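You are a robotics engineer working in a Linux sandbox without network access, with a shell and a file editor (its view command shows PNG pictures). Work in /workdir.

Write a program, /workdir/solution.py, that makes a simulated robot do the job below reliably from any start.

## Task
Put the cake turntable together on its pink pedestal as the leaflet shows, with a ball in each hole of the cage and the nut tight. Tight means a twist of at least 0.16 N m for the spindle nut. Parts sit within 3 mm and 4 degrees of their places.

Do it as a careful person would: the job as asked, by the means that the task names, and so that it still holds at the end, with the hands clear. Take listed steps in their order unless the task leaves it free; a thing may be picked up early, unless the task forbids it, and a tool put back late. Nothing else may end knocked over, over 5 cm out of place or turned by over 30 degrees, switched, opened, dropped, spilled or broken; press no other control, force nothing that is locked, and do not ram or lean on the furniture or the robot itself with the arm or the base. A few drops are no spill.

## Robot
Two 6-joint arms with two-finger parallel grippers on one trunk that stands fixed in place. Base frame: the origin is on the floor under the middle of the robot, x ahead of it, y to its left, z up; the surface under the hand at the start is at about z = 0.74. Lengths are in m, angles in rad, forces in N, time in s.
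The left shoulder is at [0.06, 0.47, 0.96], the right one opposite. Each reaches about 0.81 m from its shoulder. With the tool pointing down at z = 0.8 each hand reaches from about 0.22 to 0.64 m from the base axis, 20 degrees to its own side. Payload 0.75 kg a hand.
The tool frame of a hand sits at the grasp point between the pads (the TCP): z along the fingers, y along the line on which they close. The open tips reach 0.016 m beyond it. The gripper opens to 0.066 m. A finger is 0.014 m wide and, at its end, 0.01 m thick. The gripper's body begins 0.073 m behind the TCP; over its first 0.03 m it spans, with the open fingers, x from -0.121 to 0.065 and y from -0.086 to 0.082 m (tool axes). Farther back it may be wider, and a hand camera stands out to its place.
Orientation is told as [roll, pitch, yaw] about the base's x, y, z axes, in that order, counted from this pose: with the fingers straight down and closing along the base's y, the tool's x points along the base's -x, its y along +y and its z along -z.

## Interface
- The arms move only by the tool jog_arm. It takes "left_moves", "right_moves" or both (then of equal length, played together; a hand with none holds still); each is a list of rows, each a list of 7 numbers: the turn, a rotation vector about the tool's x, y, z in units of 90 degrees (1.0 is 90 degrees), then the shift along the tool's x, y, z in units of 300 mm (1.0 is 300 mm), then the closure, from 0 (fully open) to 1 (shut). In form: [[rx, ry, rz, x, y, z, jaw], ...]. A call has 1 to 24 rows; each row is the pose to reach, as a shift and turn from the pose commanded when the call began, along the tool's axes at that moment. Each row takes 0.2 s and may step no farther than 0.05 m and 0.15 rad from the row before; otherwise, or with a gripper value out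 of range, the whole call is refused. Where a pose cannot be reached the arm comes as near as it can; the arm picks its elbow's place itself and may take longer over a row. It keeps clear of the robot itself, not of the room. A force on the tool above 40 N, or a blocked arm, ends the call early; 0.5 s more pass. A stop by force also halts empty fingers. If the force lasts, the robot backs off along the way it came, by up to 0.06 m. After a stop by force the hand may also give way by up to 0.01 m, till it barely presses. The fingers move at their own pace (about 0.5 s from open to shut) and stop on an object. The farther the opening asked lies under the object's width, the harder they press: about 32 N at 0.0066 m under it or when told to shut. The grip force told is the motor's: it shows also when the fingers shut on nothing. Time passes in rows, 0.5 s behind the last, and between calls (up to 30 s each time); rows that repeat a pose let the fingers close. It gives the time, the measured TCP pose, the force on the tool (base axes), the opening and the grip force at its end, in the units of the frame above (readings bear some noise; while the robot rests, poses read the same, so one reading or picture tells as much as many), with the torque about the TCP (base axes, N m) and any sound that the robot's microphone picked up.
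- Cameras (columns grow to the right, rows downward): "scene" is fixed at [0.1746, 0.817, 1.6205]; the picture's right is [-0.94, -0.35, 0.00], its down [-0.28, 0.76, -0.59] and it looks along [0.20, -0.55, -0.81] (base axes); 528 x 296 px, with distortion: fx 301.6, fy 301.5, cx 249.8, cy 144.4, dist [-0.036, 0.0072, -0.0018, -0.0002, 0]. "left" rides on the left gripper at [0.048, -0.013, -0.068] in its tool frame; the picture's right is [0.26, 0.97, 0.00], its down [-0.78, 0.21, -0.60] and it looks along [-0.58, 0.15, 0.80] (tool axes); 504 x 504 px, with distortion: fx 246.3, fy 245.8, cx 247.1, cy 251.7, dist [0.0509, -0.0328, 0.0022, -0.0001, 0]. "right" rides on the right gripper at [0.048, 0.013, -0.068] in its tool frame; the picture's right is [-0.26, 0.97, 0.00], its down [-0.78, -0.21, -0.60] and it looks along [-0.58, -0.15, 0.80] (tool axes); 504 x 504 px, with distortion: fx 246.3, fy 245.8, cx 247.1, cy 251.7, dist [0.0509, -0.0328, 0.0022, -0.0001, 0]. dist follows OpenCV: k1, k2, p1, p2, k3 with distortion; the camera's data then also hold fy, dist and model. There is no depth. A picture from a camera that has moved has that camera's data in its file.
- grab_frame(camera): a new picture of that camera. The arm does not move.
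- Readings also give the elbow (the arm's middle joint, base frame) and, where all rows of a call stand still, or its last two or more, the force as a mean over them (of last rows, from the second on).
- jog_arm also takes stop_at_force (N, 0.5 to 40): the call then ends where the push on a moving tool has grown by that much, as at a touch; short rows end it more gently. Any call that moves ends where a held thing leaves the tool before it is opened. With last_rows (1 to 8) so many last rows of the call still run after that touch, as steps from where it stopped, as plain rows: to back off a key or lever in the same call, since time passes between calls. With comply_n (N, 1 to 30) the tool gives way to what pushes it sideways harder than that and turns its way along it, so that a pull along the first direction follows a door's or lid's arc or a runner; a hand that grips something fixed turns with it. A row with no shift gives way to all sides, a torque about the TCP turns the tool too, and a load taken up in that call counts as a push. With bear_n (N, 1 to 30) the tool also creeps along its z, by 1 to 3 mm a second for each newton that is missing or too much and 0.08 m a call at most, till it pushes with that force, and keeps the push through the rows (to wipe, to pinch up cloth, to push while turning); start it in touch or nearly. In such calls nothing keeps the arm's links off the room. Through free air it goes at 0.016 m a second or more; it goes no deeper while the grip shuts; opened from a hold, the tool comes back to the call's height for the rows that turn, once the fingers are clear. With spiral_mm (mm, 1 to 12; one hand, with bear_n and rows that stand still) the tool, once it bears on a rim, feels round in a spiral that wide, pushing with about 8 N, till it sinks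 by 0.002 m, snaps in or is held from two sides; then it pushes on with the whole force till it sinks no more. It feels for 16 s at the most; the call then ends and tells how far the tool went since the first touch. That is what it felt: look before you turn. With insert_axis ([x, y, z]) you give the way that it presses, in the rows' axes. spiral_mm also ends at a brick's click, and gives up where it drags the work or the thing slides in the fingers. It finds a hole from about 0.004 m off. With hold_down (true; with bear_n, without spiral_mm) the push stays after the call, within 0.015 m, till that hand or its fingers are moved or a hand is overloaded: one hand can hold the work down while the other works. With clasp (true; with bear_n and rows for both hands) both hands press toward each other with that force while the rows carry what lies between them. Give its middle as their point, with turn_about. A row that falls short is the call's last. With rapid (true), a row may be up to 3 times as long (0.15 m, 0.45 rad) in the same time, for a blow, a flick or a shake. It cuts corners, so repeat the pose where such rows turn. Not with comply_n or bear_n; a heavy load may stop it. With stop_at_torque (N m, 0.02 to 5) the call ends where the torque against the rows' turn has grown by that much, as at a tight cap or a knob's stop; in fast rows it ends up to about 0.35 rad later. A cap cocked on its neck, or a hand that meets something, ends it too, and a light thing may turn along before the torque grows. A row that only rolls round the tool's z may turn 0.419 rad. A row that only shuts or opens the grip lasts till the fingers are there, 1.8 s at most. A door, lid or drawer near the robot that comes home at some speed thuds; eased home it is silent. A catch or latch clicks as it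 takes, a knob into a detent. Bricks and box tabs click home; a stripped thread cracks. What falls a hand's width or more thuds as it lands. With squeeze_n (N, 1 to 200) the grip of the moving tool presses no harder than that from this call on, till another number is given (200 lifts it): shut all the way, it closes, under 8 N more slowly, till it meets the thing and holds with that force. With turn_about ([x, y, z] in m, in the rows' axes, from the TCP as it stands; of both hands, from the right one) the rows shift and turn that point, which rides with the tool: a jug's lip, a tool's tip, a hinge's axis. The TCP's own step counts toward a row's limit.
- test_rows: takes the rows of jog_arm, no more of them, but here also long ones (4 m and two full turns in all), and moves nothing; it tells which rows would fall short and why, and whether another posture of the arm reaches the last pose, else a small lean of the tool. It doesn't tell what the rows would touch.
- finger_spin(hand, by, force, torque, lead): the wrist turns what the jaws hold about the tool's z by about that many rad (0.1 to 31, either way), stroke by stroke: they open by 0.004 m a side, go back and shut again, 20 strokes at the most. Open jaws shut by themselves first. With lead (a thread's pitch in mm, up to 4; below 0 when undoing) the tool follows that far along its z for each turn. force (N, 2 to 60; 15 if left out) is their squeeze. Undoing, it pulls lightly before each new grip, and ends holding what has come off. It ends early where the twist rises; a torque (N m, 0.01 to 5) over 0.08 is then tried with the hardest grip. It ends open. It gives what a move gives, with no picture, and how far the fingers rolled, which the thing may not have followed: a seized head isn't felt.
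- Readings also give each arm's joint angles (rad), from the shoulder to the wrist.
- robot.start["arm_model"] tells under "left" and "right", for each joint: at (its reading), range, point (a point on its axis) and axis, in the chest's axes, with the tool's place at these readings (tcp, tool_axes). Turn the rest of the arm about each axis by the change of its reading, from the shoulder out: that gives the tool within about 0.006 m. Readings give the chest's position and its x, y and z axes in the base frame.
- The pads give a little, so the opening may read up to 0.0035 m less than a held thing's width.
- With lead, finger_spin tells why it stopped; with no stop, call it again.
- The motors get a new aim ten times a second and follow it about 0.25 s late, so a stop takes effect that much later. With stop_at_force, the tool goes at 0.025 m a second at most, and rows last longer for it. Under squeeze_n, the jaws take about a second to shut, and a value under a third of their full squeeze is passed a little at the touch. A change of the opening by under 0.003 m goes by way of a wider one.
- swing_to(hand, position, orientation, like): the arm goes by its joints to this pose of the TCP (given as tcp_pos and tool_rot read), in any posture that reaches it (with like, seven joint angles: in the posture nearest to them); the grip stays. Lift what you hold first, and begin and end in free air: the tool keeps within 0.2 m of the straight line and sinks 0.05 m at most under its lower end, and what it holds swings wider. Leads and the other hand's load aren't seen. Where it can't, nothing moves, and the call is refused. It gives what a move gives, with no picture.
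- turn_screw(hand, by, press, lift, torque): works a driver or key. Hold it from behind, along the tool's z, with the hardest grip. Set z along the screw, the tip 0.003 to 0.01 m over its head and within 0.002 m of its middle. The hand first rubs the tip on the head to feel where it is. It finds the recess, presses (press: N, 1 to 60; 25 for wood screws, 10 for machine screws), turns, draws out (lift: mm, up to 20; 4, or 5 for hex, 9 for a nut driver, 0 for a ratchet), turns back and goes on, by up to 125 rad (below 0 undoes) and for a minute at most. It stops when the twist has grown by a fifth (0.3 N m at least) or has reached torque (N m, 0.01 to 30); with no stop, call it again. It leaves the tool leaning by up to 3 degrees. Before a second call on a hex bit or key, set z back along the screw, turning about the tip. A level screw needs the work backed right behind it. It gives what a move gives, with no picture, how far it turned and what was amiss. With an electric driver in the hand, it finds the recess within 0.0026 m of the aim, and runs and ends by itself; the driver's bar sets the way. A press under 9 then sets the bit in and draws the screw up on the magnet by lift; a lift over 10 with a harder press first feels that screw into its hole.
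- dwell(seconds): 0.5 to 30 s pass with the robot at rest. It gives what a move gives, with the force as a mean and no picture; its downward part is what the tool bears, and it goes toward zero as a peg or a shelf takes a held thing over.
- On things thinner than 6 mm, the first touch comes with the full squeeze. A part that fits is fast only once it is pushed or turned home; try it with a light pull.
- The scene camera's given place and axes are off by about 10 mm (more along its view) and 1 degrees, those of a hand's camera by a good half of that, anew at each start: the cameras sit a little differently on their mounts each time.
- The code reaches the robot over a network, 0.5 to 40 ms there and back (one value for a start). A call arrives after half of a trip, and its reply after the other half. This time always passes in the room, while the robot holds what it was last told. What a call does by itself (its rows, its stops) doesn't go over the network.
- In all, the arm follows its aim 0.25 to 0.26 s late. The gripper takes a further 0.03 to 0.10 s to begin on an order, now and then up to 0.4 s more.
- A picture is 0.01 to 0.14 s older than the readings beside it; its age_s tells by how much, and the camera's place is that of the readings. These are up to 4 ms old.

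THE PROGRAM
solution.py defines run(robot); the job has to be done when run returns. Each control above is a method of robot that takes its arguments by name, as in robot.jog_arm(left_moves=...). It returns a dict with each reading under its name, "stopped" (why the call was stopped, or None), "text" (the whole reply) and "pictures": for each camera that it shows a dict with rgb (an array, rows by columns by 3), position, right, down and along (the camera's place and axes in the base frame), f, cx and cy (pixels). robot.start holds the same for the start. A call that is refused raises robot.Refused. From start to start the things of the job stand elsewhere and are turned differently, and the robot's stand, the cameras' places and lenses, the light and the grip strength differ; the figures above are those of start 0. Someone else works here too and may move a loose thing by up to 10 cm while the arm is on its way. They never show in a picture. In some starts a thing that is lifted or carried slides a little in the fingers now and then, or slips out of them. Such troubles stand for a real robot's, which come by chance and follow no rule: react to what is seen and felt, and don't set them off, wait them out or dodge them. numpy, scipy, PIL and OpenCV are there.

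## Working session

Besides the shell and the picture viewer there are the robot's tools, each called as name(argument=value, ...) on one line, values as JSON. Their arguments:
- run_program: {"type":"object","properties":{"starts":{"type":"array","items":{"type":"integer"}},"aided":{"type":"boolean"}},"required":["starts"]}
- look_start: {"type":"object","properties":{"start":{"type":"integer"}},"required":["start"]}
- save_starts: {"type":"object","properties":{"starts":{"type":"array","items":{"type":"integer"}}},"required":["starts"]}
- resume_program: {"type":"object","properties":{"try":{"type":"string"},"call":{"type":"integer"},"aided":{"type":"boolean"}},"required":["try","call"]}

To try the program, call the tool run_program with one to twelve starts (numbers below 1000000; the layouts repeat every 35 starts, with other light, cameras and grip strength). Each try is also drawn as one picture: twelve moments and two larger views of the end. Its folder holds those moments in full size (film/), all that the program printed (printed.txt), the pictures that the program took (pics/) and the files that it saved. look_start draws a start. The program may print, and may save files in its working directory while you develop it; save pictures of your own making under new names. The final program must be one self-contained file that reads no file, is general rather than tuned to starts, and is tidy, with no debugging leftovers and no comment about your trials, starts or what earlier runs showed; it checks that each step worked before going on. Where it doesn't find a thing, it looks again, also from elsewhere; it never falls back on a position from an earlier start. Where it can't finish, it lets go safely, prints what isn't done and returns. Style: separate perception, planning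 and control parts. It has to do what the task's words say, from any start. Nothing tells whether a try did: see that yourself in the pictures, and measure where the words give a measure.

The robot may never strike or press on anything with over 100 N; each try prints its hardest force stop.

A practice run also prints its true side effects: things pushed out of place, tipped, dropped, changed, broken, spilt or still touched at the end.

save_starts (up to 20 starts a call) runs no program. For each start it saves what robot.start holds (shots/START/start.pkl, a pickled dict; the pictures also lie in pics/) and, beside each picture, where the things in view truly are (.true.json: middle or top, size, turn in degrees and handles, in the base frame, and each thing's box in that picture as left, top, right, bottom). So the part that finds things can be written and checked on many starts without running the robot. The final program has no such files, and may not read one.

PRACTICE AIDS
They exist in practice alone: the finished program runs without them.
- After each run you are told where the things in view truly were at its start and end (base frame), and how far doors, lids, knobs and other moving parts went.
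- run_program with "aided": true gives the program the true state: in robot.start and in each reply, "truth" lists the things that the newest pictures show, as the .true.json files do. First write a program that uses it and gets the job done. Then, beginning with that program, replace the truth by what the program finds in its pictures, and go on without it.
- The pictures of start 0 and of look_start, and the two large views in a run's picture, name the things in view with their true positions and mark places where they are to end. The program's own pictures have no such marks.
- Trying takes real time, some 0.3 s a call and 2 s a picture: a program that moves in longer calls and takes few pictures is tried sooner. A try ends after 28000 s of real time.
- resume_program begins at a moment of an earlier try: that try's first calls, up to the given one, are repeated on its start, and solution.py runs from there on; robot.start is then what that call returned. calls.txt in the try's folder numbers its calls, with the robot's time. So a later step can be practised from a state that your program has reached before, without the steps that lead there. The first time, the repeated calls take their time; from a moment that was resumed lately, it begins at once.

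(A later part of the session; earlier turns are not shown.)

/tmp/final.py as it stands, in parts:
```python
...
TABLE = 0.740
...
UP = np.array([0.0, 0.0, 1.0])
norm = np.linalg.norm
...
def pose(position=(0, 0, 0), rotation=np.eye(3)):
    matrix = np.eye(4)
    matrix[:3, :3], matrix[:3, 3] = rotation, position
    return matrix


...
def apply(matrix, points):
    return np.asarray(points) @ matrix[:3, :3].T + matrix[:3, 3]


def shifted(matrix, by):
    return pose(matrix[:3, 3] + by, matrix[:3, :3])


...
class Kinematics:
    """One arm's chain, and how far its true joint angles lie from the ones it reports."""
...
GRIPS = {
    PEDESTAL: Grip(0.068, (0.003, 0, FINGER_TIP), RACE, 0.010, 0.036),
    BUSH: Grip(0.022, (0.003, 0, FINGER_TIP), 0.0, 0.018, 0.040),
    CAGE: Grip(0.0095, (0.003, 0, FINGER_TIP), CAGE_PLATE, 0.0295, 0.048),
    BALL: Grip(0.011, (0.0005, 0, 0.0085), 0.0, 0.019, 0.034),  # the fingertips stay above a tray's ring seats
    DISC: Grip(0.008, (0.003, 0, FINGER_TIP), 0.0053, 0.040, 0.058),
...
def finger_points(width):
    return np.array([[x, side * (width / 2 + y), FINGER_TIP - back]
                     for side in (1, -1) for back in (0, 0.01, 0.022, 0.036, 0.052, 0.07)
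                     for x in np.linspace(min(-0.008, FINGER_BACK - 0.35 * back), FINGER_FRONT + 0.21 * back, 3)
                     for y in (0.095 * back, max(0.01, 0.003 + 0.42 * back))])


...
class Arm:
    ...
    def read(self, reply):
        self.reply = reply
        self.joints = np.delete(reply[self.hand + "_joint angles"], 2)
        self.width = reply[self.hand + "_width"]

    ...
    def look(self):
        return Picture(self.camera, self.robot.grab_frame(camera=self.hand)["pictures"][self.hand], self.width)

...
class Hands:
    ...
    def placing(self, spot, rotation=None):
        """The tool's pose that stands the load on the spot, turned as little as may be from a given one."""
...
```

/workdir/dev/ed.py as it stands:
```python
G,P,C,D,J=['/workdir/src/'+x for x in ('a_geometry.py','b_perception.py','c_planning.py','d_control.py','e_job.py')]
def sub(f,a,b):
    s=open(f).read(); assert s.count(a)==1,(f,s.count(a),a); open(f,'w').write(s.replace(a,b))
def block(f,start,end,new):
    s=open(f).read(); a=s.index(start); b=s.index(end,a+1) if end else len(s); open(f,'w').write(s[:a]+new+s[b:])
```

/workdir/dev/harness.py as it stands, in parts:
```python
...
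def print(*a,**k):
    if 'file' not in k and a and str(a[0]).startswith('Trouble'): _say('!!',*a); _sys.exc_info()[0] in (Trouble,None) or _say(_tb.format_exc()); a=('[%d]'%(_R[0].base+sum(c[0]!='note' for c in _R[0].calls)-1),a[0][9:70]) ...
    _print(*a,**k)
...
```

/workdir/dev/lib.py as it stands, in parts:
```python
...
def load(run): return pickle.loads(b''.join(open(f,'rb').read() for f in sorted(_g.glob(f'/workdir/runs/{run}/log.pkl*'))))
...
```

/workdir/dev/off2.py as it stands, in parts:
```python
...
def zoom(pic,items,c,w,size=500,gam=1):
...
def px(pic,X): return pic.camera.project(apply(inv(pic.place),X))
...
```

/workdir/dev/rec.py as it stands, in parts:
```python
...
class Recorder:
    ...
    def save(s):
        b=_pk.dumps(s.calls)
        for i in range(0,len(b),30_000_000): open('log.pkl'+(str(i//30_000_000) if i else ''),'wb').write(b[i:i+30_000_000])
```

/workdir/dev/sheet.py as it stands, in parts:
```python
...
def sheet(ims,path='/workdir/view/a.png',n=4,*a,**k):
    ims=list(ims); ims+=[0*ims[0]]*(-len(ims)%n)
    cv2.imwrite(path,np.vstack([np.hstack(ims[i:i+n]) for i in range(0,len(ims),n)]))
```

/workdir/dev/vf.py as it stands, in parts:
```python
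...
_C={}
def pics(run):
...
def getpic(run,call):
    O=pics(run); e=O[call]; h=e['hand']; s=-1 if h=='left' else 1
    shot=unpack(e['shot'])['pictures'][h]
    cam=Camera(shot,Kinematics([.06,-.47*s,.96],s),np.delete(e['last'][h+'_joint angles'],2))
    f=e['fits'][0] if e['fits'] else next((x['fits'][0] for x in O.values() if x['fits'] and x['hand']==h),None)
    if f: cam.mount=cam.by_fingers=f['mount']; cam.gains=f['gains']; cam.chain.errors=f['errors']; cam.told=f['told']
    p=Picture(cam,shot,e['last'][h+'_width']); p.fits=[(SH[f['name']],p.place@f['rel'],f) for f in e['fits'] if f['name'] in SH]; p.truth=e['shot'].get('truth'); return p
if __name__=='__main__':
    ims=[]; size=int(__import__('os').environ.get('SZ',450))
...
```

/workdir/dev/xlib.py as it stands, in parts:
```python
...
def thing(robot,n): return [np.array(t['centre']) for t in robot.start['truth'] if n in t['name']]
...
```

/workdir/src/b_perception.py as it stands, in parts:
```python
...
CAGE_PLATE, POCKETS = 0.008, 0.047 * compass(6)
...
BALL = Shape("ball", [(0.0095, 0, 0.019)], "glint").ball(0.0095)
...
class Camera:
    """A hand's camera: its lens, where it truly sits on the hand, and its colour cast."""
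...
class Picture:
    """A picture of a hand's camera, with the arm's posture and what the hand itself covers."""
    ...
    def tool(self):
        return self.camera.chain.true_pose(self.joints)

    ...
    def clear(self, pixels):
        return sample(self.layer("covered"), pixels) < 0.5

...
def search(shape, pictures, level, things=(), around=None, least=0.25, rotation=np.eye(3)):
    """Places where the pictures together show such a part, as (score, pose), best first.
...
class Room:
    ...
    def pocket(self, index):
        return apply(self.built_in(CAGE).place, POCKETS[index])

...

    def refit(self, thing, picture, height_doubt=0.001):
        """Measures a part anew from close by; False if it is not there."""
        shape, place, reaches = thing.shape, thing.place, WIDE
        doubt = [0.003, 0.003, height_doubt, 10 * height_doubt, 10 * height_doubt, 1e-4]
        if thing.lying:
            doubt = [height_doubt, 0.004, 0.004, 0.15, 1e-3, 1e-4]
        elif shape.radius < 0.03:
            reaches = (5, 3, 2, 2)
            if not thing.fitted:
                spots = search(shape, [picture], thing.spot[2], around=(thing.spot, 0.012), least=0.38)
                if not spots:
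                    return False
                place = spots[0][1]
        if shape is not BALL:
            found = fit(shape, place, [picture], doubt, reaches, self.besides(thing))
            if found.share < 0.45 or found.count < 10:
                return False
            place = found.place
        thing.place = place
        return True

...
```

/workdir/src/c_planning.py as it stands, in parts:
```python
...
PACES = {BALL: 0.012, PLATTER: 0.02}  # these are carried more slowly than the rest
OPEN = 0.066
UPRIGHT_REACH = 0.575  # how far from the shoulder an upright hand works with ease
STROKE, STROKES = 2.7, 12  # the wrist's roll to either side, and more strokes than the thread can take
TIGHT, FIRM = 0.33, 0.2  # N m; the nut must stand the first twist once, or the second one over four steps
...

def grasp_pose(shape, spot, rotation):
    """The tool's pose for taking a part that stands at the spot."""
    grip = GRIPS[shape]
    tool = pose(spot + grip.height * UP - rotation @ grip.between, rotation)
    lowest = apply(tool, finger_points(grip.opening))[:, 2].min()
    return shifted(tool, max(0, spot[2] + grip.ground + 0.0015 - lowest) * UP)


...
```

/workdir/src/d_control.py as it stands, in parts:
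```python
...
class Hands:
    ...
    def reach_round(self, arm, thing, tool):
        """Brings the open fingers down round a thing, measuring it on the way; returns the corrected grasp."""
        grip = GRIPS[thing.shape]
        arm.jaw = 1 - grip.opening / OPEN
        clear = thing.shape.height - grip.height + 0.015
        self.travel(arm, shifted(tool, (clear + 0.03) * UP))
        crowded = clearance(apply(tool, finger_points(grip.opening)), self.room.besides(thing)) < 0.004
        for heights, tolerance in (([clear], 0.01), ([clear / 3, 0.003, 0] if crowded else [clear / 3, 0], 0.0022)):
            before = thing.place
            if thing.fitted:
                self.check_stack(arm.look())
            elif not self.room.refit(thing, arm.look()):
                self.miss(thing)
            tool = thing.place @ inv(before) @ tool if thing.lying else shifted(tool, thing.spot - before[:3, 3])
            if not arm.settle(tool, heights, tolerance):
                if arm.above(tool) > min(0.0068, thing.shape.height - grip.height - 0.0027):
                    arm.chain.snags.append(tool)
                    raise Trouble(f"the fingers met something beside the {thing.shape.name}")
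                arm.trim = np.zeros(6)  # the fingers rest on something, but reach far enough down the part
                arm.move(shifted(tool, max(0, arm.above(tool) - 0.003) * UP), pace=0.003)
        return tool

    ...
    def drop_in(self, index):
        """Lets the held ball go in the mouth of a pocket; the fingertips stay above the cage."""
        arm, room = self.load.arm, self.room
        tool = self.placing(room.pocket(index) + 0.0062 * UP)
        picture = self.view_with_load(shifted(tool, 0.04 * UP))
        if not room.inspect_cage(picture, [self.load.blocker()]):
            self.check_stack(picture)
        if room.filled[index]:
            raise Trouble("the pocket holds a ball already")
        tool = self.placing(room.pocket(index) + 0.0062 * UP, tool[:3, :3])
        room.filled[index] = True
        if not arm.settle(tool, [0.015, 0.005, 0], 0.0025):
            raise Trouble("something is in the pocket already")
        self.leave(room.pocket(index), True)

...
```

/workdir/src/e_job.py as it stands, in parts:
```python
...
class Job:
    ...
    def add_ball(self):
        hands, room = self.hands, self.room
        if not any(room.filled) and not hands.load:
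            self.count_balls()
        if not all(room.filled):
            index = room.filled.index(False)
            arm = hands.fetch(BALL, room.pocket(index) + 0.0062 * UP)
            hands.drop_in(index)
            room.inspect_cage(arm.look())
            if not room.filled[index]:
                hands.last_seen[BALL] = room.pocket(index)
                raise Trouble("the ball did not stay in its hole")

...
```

```bash
cd /workdir; export OMP_NUM_THREADS=1 OPENBLAS_NUM_THREADS=1; cat > dev/bpairs.py <<'EOF'
# pairs of close-ups of balls on trays -> /tmp/bpairs.pkl
import re,pickle,vf
from vf import *
mv=re.compile(r'(\d+)\s+([lr]) move \[([^\]]*)\] lean ([\d.]+) miss \[([^\]]*)\] w ([\d.]+)')
out=[]
for f in sorted(glob.glob('/workdir/runs/04[346]*/dev.txt')):
    run=f.split('/')[-2]; L=open(f).read().split('\n'); step=0; O=pics(run); M=[]
    for i,l in enumerate(L):
        m=re.search(r'STEP (\d+)',l)
        if m: step=int(m.group(1))
        m=mv.search(l)
        if m: M.append((int(m.group(1)),np.array(eval(m.group(3)))/1e3))
        m=re.search(r'(\d+)\s+([lr]) jaw 0 w ([\d.]+)',l)
        if m and 4<=step<=10 and M[-1][1][2]>.7608:
            c=int(m.group(1)); cs=[k for k in O if k<c][-2:]
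            t=[x[1] for x in M if x[0]==cs[1]-1]
            if not t: continue
            ps=[]
            for k in cs:
                p=getpic(run,k); ps.append(dict(raw=cv2.imencode('.png',p.raw)[1],joints=p.joints,width=p.width,cam={**p.camera.__dict__,'chain':None},errors=p.camera.chain.errors,sign=p.camera.chain.sign))
            spot=apply(pose(t[0],p.tool[:3,:3]),GRIPS[BALL].between); spot[2]=TABLE+.004
            out.append(dict(run=run,calls=cs,ps=ps,spot=spot,w=float(m.group(3))))
    vf._C.clear()
print(len(out)); pickle.dump(out,open('/tmp/bpairs.pkl','wb'))
EOF
time python3 dev/bpairs.py
cat > dev/bp2.py <<'EOF'
import pickle
from vf import *
def mk(d):
    cam=Camera.__new__(Camera); cam.__dict__.update(d['cam']); s=d['sign']; cam.chain=Kinematics([.06,-.47*s,.96],s); cam.chain.errors=d['errors']
    p=Picture.__new__(Picture); p.camera,p.raw,p.width,p.joints=cam,cv2.imdecode(d['raw'],1),d['width'],d['joints']; return p
E=pickle.load(open('/tmp/bpairs.pkl','rb'))
if __name__=='__main__':
    ims=[]
    for n,e in enumerate(E):
        ps=[mk(d) for d in e['ps']]; s=e['spot']; F=[search(BALL,q,s[2],around=(s,.012),least=.2) for q in ([ps[0]],[ps[1]],ps)]
        if not all(F): print(n,e['run'],e['calls'],'none',[len(f) for f in F]); continue
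        X=[f[0][1] for f in F]; d=norm(X[0][:2,3]-X[1][:2,3])*1e3
        if d>2.6:
            print(n,e['run'],e['calls'],e['w'],round(d,1),[round(float(f[0][0]),2) for f in F])
            for p in ps:
                im=zoom(p,list(zip([BALL]*3,X,((255,0,0),(0,0,255),(0,255,0)))),px(p,X[2][:3,3]+.0095*UP),90,240,.7); cv2.putText(im,str(n),(3,14),0,.5,(0,255,255)); ims.append(im)
    sheet(ims,n=6)
EOF
time python3 dev/bp2.py
```

```text
201
2 043_start234 [178, 180] 17.4 3.6 [0.92, 0.76, 0.84]
24 043_start237 [119, 121] 17.2 4.1 [0.84, 0.65, 0.76]
53 043_start243 [178, 180] 15.3 3.7 [0.7, 0.5, 0.62]
54 043_start243 [197, 199] none [0, 0, 0]
62 043_start244 [296, 298] 0.1 6.4 [0.51, 0.43, 0.47]
63 043_start244 [317, 319] 7.6 5.7 [0.46, 0.47, 0.48]
64 043_start244 [333, 335] 0.3 7.1 [0.41, 0.42, 0.39]
65 043_start244 [353, 355] 0.1 10.9 [0.43, 0.59, 0.42]
66 043_start244 [387, 389] none [1, 0, 0]
67 043_start244 [405, 407] 2.9 6.6 [0.5, 0.4, 0.47]
74 043_start245 [254, 256] 17.3 3.0 [0.83, 0.6, 0.74]
76 044_start246 [166, 168] 0.1 6.8 [0.79, 0.84, 0.8]
120 044_start256 [174, 176] 17.1 3.1 [0.67, 0.63, 0.67]
141 046_start271 [167, 169] 0.1 5.8 [0.84, 0.49, 0.69]
142 046_start271 [190, 192] 16.8 4.7 [0.76, 0.68, 0.75]
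147 046_start272 [123, 125] 17.4 3.7 [0.71, 0.6, 0.67]
164 046_start276 [97, 99] 16.0 6.7 [0.76, 0.67, 0.71]
179 046_start278 [176, 178] 17.1 3.7 [0.86, 0.65, 0.78]
198 046_start281 [151, 153] 16.5 6.4 [0.83, 0.81, 0.81]
real	0m32.027s
user	0m10.409s
sys	0m11.924s

real	0m16.059s
user	0m15.633s
sys	0m0.368s
```

View /workdir/view/a.png

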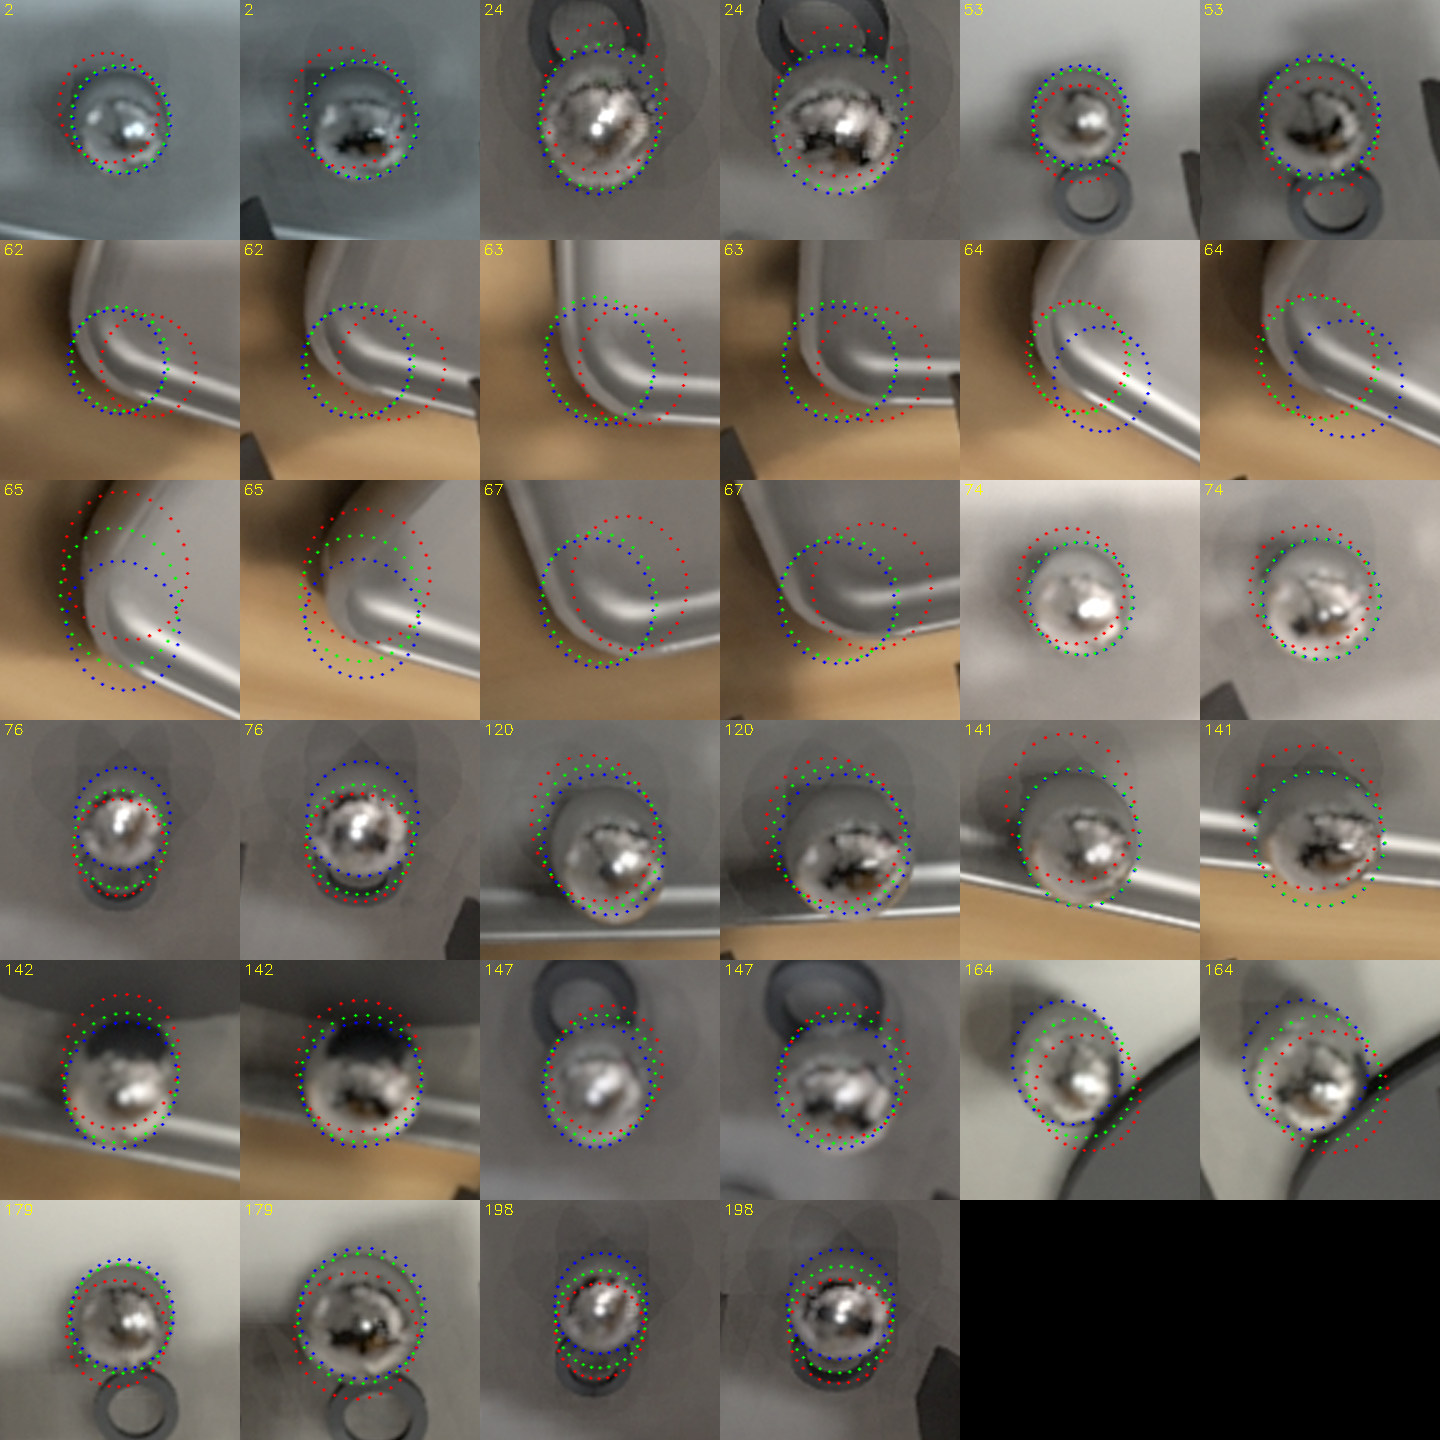

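```bash
cd /workdir; export OMP_NUM_THREADS=1 OPENBLAS_NUM_THREADS=1; sed -e 's/04\[346\]\*/0[34]*/' -e 's/ and M\[-1\]\[1\]\[2\]>.7608:/:/' -e 's/spot\[2\]=TABLE+.004/spot[2]=TABLE+.004*(M[-1][1][2]>(.7605 if run<"044" else .7612))/' -e "s/    run=f.split('\/')\[-2\]; /    run=f.split('\/')[-2]\n    if run[:3] not in ('031','035','037','043','044','046'): continue\n    /" -e "s/cv2.imencode('.png',p.raw)\[1\]/cv2.imencode('.png',p.raw)[1]/" dev/bpairs.py > dev/bpairs2.py; time python3 dev/bpairs2.py; ls -la /tmp/bpairs.pkl
cat > dev/bp3.py <<'EOF'
from bp2 import *
R=[]
for n,e in enumerate(E):
    ps=[mk(d) for d in e['ps']]; s=e['spot']; f=search(BALL,ps[:1],s[2],around=(s,.012),least=.1)
    if not f: R.append((n,e['w'],0,0,0,0,0,s[2])); continue
    x=f[0][1][:3,3]; g=search(BALL,ps[1:],s[2],around=(x,.0025),least=0); h=search(BALL,ps[1:],s[2],around=(x,.012),least=0)
    R.append((n,e['w'],f[0][0],g[0][0] if g else 0,norm(g[0][1][:2,3]-x[:2])*1e3 if g else 0,h[0][0] if h else 0,norm(h[0][1][:2,3]-x[:2])*1e3 if h else 0,s[2]))
R=np.array(R); np.save('/tmp/R.npy',R); ok=(R[:,1]>14)&(R[:,1]<20); np.set_printoptions(suppress=True,precision=2,linewidth=150)
for lv in (R[:,7]>.742,R[:,7]<.742): print((ok&lv).sum()); print(np.percentile(R[ok&lv][:,2:7],[0,1,3,10,50,90,99],axis=0))
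for r in R[ok][np.argsort(R[ok][:,2])[:10]]: print(r,E[int(r[0])]['run'],E[int(r[0])]['calls'])
print('bad')
for r in R[~ok]: print(r,E[int(r[0])]['run'],E[int(r[0])]['calls'])
EOF
time python3 dev/bp3.py
```

```text
688
-rw-r--r-- 1 agent agent 400670709 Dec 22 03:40 /tmp/bpairs.pkl
358
[[0.   0.   0.   0.   0.  ]
 [0.59 0.53 0.06 0.51 0.  ]
 [0.64 0.57 0.17 0.59 0.  ]
 [0.68 0.65 0.32 0.65 0.24]
 [0.79 0.77 0.68 0.77 0.77]
 [0.93 0.88 1.5  0.89 1.8 ]
 [1.06 0.97 2.29 0.98 4.75]]
323
[[0.66 0.66 0.09 0.63 0.  ]
 [0.69 0.71 0.11 0.73 0.  ]
 [0.73 0.75 0.17 0.77 0.  ]
 [0.78 0.8  0.36 0.82 0.23]
 [0.89 0.93 0.71 0.93 0.77]
 [1.06 1.03 1.46 1.04 1.83]
 [1.12 1.11 2.37 1.11 3.21]]
[415.    16.     0.     0.     0.     0.     0.     0.74] 043_start243 [197, 199]
[431.    16.6    0.3    0.06   3.31   0.11   3.36   0.74] 043_start244 [387, 389]
[473.    17.1    0.56   0.65   0.68   0.71   1.04   0.74] 044_start249 [154, 156]
[437.    17.1    0.58   0.7    0.43   0.66   1.44   0.74] 043_start245 [176, 178]
[260.    17.     0.6    0.67   1.49   0.65   1.79   0.74] 037_start228 [261, 263]
[527.    17.3    0.61   0.73   0.52   0.77   0.1    0.74] 044_start254 [198, 200]
[519.    17.     0.63   0.78   0.82   0.79   0.7    0.74] 044_start253 [274, 276]
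[568.    17.2    0.63   0.82   0.71   0.76   1.29   0.74] 046_start270 [209, 211]
[553.    17.1    0.63   0.62   0.4    0.52   1.51   0.74] 044_start257 [125, 127]
[256.    16.9    0.63   0.7    1.58   0.67   1.83   0.74] 037_start228 [184, 186]
bad
[427.     0.1    0.51   0.4    1.71   0.43   2.71   0.74] 043_start244 [296, 298]
[428.     7.6    0.46   0.5    2.55   0.47   7.27   0.74] 043_start244 [317, 319]
[429.     0.3    0.41   0.35   2.08   0.42   6.98   0.74] 043_start244 [333, 335]
[430.     0.1    0.43   0.3    2.71   0.58  10.88   0.74] 043_start244 [353, 355]
[432.     2.9    0.5    0.36   1.26   0.39   6.03   0.74] 043_start244 [405, 407]
[446.     0.1    0.79   0.75   1.35   0.84   6.76   0.74] 044_start246 [166, 168]
[578.     0.1    0.84   0.53   0.21   0.56   8.45   0.74] 046_start271 [167, 169]
real	1m2.349s
user	0m31.127s
sys	0m18.890s

real	0m45.427s
user	0m40.668s
sys	0m0.901s
```

```bash
cd /workdir; export OMP_NUM_THREADS=1 OPENBLAS_NUM_THREADS=1; cat > /tmp/v.py <<'EOF'
from bp2 import *
ims=[]
for n in (415,431,473,437,260,527):
    e=E[n]
    for d in e['ps']:
        p=mk(d); im=zoom(p,[(BALL,pose(e['spot']),(0,255,0))],px(p,e['spot']+.0095*UP),120,240,.7); cv2.putText(im,str(n),(3,14),0,.5,(0,255,255)); ims.append(im)
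sheet(ims,n=6)
EOF
PYTHONPATH=dev:$PYTHONPATH python3 /tmp/v.py; grep -v "fit holes" runs/043_start243/dev.txt | awk '$1>=196 && $1<=212' | cut -c1-140;  grep -v "fit holes" runs/043_start244/dev.txt | awk '$1>=386 && $1<=398' | cut -c1-140
```

```text
196   r move [351.8, -231.7, 816.5] lean 0.00 miss [0.4, 0.1, 0.0] w 33.5 
198   r move [347.4, -232.7, 786.5] lean 0.00 miss [1.8, -0.4, -0.5] w 33.5 
200   r move [347.0, -233.3, 770.2] lean 0.00 miss [-1.2, -0.8, -0.3] w 33.5 
201   r move [347.0, -233.3, 762.0] lean 0.00 miss [-0.2, -0.9, -0.2] w 33.5 
202   r jaw 0 w 16.0 33.4 
203 !! Trouble: the right arm stopped short (stopped in row 4 (right hand): the held thing left the tool; the commanded pose is now the meas
204   l move [461.0, 199.8, 943.6] lean 0.00 miss [-2.0, 2.0, -9.6] w 34.2 
205   r jaw 0.044 w 43.4 0.1 
206   r move [346.3, -233.2, 819.1] lean 0.01 miss [-5.6, -6.1, -12.1] w 43.4 
208   r move [320.6, -217.6, 947.3] lean 0.18 miss [0.2, -0.6, 0.3] w 43.4 
210   r move [347.2, -232.4, 950.0] lean 0.00 miss [-0.0, -2.2, -1.6] w 43.4 
212   r move [356.8, -261.3, 947.3] lean 0.18 miss [1.0, -0.1, 0.2] w 43.4 
386   r move [478.2, -74.1, 816.5] lean 0.08 miss [1.4, -0.2, 2.2] w 34.0 
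388   r move [472.2, -69.1, 786.5] lean 0.08 miss [1.6, -1.2, 1.0] w 34.0 
390   r move [471.0, -69.5, 770.2] lean 0.08 miss [0.6, 0.3, 1.5] w 34.0 
391   r move [471.0, -69.5, 762.0] lean 0.08 miss [-0.8, -1.2, -1.2] w 33.9 
392   r jaw 0 w 16.6 33.5 
393 !! Trouble: the right arm stopped short (stopped in row 5 (right hand): the held thing left the tool; the commanded pose is now the meas
394   r jaw 0.044 w 43.7 0.1 
395   r move [468.8, -70.3, 820.9] lean 0.07 miss [-3.6, -5.9, -20.0] w 43.7 
397   r move [442.1, -56.7, 947.3] lean 0.18 miss [1.2, -0.6, -2.1] w 43.7 
```

View /workdir/view/a.png

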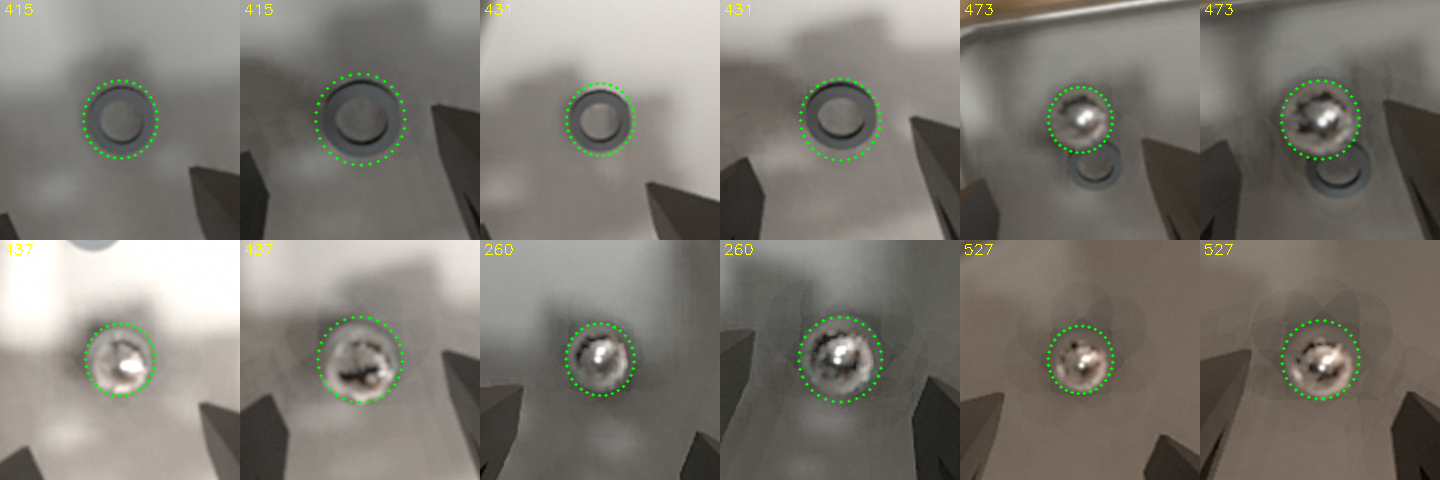

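```bash
cd /workdir; export OMP_NUM_THREADS=1 OPENBLAS_NUM_THREADS=1; cat > /tmp/e3.py <<'EOF'
from ed import *
sub(P, '''    def refit(self, thing, picture, height_doubt=0.001):
        """Measures a part anew from close by; False if it is not there."""
''', '''    def refit(self, thing, picture, height_doubt=0.001, within=0.012):
        """Measures a part anew from close by; False if it is not there."""
''')
sub(P, '''                spots = search(shape, [picture], thing.spot[2], around=(thing.spot, 0.012), least=0.38)
''', '''                least, within = (self.LIKENESS[BALL], within) if shape is BALL else (0.38, 0.012)
                spots = search(shape, [picture], thing.spot[2], around=(thing.spot, within), least=least)
''')
sub(D, '''        for heights, tolerance in (([clear], 0.01), ([clear / 3, 0.003, 0] if crowded else [clear / 3, 0], 0.0022)):
''', '''        last = [clear / 3, 0.003, 0] if crowded else [clear / 3, 0]
        for within, heights, tolerance in ((0.012, [clear], 0.01), (0.0025, last, 0.0022)):
''')
sub(D, "            elif not self.room.refit(thing, arm.look()):\n", "            elif not self.room.refit(thing, arm.look(), within=within):\n")
sub(C, '''def grasp_pose(shape, spot, rotation):
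    """The tool's pose for taking a part that stands at the spot."""
    grip = GRIPS[shape]
    tool = pose(spot + grip.height * UP - rotation @ grip.between, rotation)
    lowest = apply(tool, finger_points(grip.opening))[:, 2].min()
    return shifted(tool, max(0, spot[2] + grip.ground + 0.0015 - lowest) * UP)
''', '''def kept_above(tool, opening, level):
    """The pose, raised if need be till the fingertips are clear of a level."""
    lowest = apply(tool, finger_points(opening))[:, 2].min()
    return shifted(tool, max(0, level + 0.0015 - lowest) * UP)


def grasp_pose(shape, spot, rotation):
    """The tool's pose for taking a part that stands at the spot."""
    grip = GRIPS[shape]
    tool = pose(spot + grip.height * UP - rotation @ grip.between, rotation)
    return kept_above(tool, grip.opening, spot[2] + grip.ground)
''')
sub(D, '''        tool = self.placing(room.pocket(index) + 0.0062 * UP)
        picture''', '''        tool = self.placing(room.pocket(index) + MOUTH * UP)
        picture''')
sub(D, '''        tool = self.placing(room.pocket(index) + 0.0062 * UP, tool[:3, :3])
''', '''        tool = self.placing(room.pocket(index) + MOUTH * UP, tool[:3, :3])
        tool = kept_above(tool, arm.width, room.pocket(index)[2] + CAGE_PLATE + 0.0005)
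''')
sub(J, "room.pocket(index) + 0.0062 * UP", "room.pocket(index) + MOUTH * UP")
sub(C, "OPEN = 0.066\n", "OPEN = 0.066\nMOUTH = 0.0062  # how high above the race a ball is let go\n")
EOF
PYTHONPATH=dev:$PYTHONPATH python3 /tmp/e3.py; grep -n "def refit(" -A24 src/b_perception.py; awk 'length>120 {print FILENAME": "FNR": "length}' src/*.py
```

```text
682:    def refit(self, thing, picture, height_doubt=0.001, within=0.012):
683-        """Measures a part anew from close by; False if it is not there."""
684-        shape, place, reaches = thing.shape, thing.place, WIDE
685-        doubt = [0.003, 0.003, height_doubt, 10 * height_doubt, 10 * height_doubt, 1e-4]
686-        if thing.lying:
687-            doubt = [height_doubt, 0.004, 0.004, 0.15, 1e-3, 1e-4]
688-        elif shape.radius < 0.03:
689-            reaches = (5, 3, 2, 2)
690-            if not thing.fitted:
691-                least, within = (self.LIKENESS[BALL], within) if shape is BALL else (0.38, 0.012)
692-                spots = search(shape, [picture], thing.spot[2], around=(thing.spot, within), least=least)
693-                if not spots:
694-                    return False
695-                place = spots[0][1]
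696-        if shape is not BALL:
697-            found = fit(shape, place, [picture], doubt, reaches, self.besides(thing))
698-            if found.share < 0.45 or found.count < 10:
699-                return False
700-            place = found.place
701-        thing.place = place
702-        return True
703-
704-    def stack_shape(self, from_side=False):
705-        """The turntable as far as it is built: its base and the topmost wide part show best.
706-
```

```bash
cd /workdir; ls; wc -l src/*.py; grep -n "within" src/*.py
```

```text
dev
old
pics
runs
shots
solution.py
src
start0
view
   151 src/a_geometry.py
   758 src/b_perception.py
   387 src/c_planning.py
   710 src/d_control.py
   167 src/e_job.py
  2173 total
src/b_perception.py:682:    def refit(self, thing, picture, height_doubt=0.001, within=0.012):
src/b_perception.py:691:                least, within = (self.LIKENESS[BALL], within) if shape is BALL else (0.38, 0.012)
src/b_perception.py:692:                spots = search(shape, [picture], thing.spot[2], around=(thing.spot, within), least=least)
src/c_planning.py:351:def within_reach(chain, tool):
src/c_planning.py:363:        corners = [within_reach(chain, shifted(tool, [-inward, 0, level - tool[2, 3]])) for tool in (start, end)]
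src/d_control.py:194:        way = route(arm.chain, arm.tool, within_reach(arm.chain, tool), np.vstack(points), self.room.things)
src/d_control.py:213:        arm.move(within_reach(arm.chain, shifted(arm.chain.true_pose(arm.goal), height * UP)), pace=0.012)
src/d_control.py:288:        for within, heights, tolerance in ((0.012, [clear], 0.01), (0.0025, last, 0.0022)):
src/d_control.py:292:            elif not self.room.refit(thing, arm.look(), within=within):
src/d_control.py:310:        over = within_reach(arm.chain, shifted(tool, 0.04 * UP))
src/d_control.py:312:        arm.move(within_reach(arm.chain, shifted(tool, lift * UP)), pace=0.3 * lift)
src/d_control.py:425:        """The cost, the arm, its grasp and the spot for first setting a part down within easier reach."""
```

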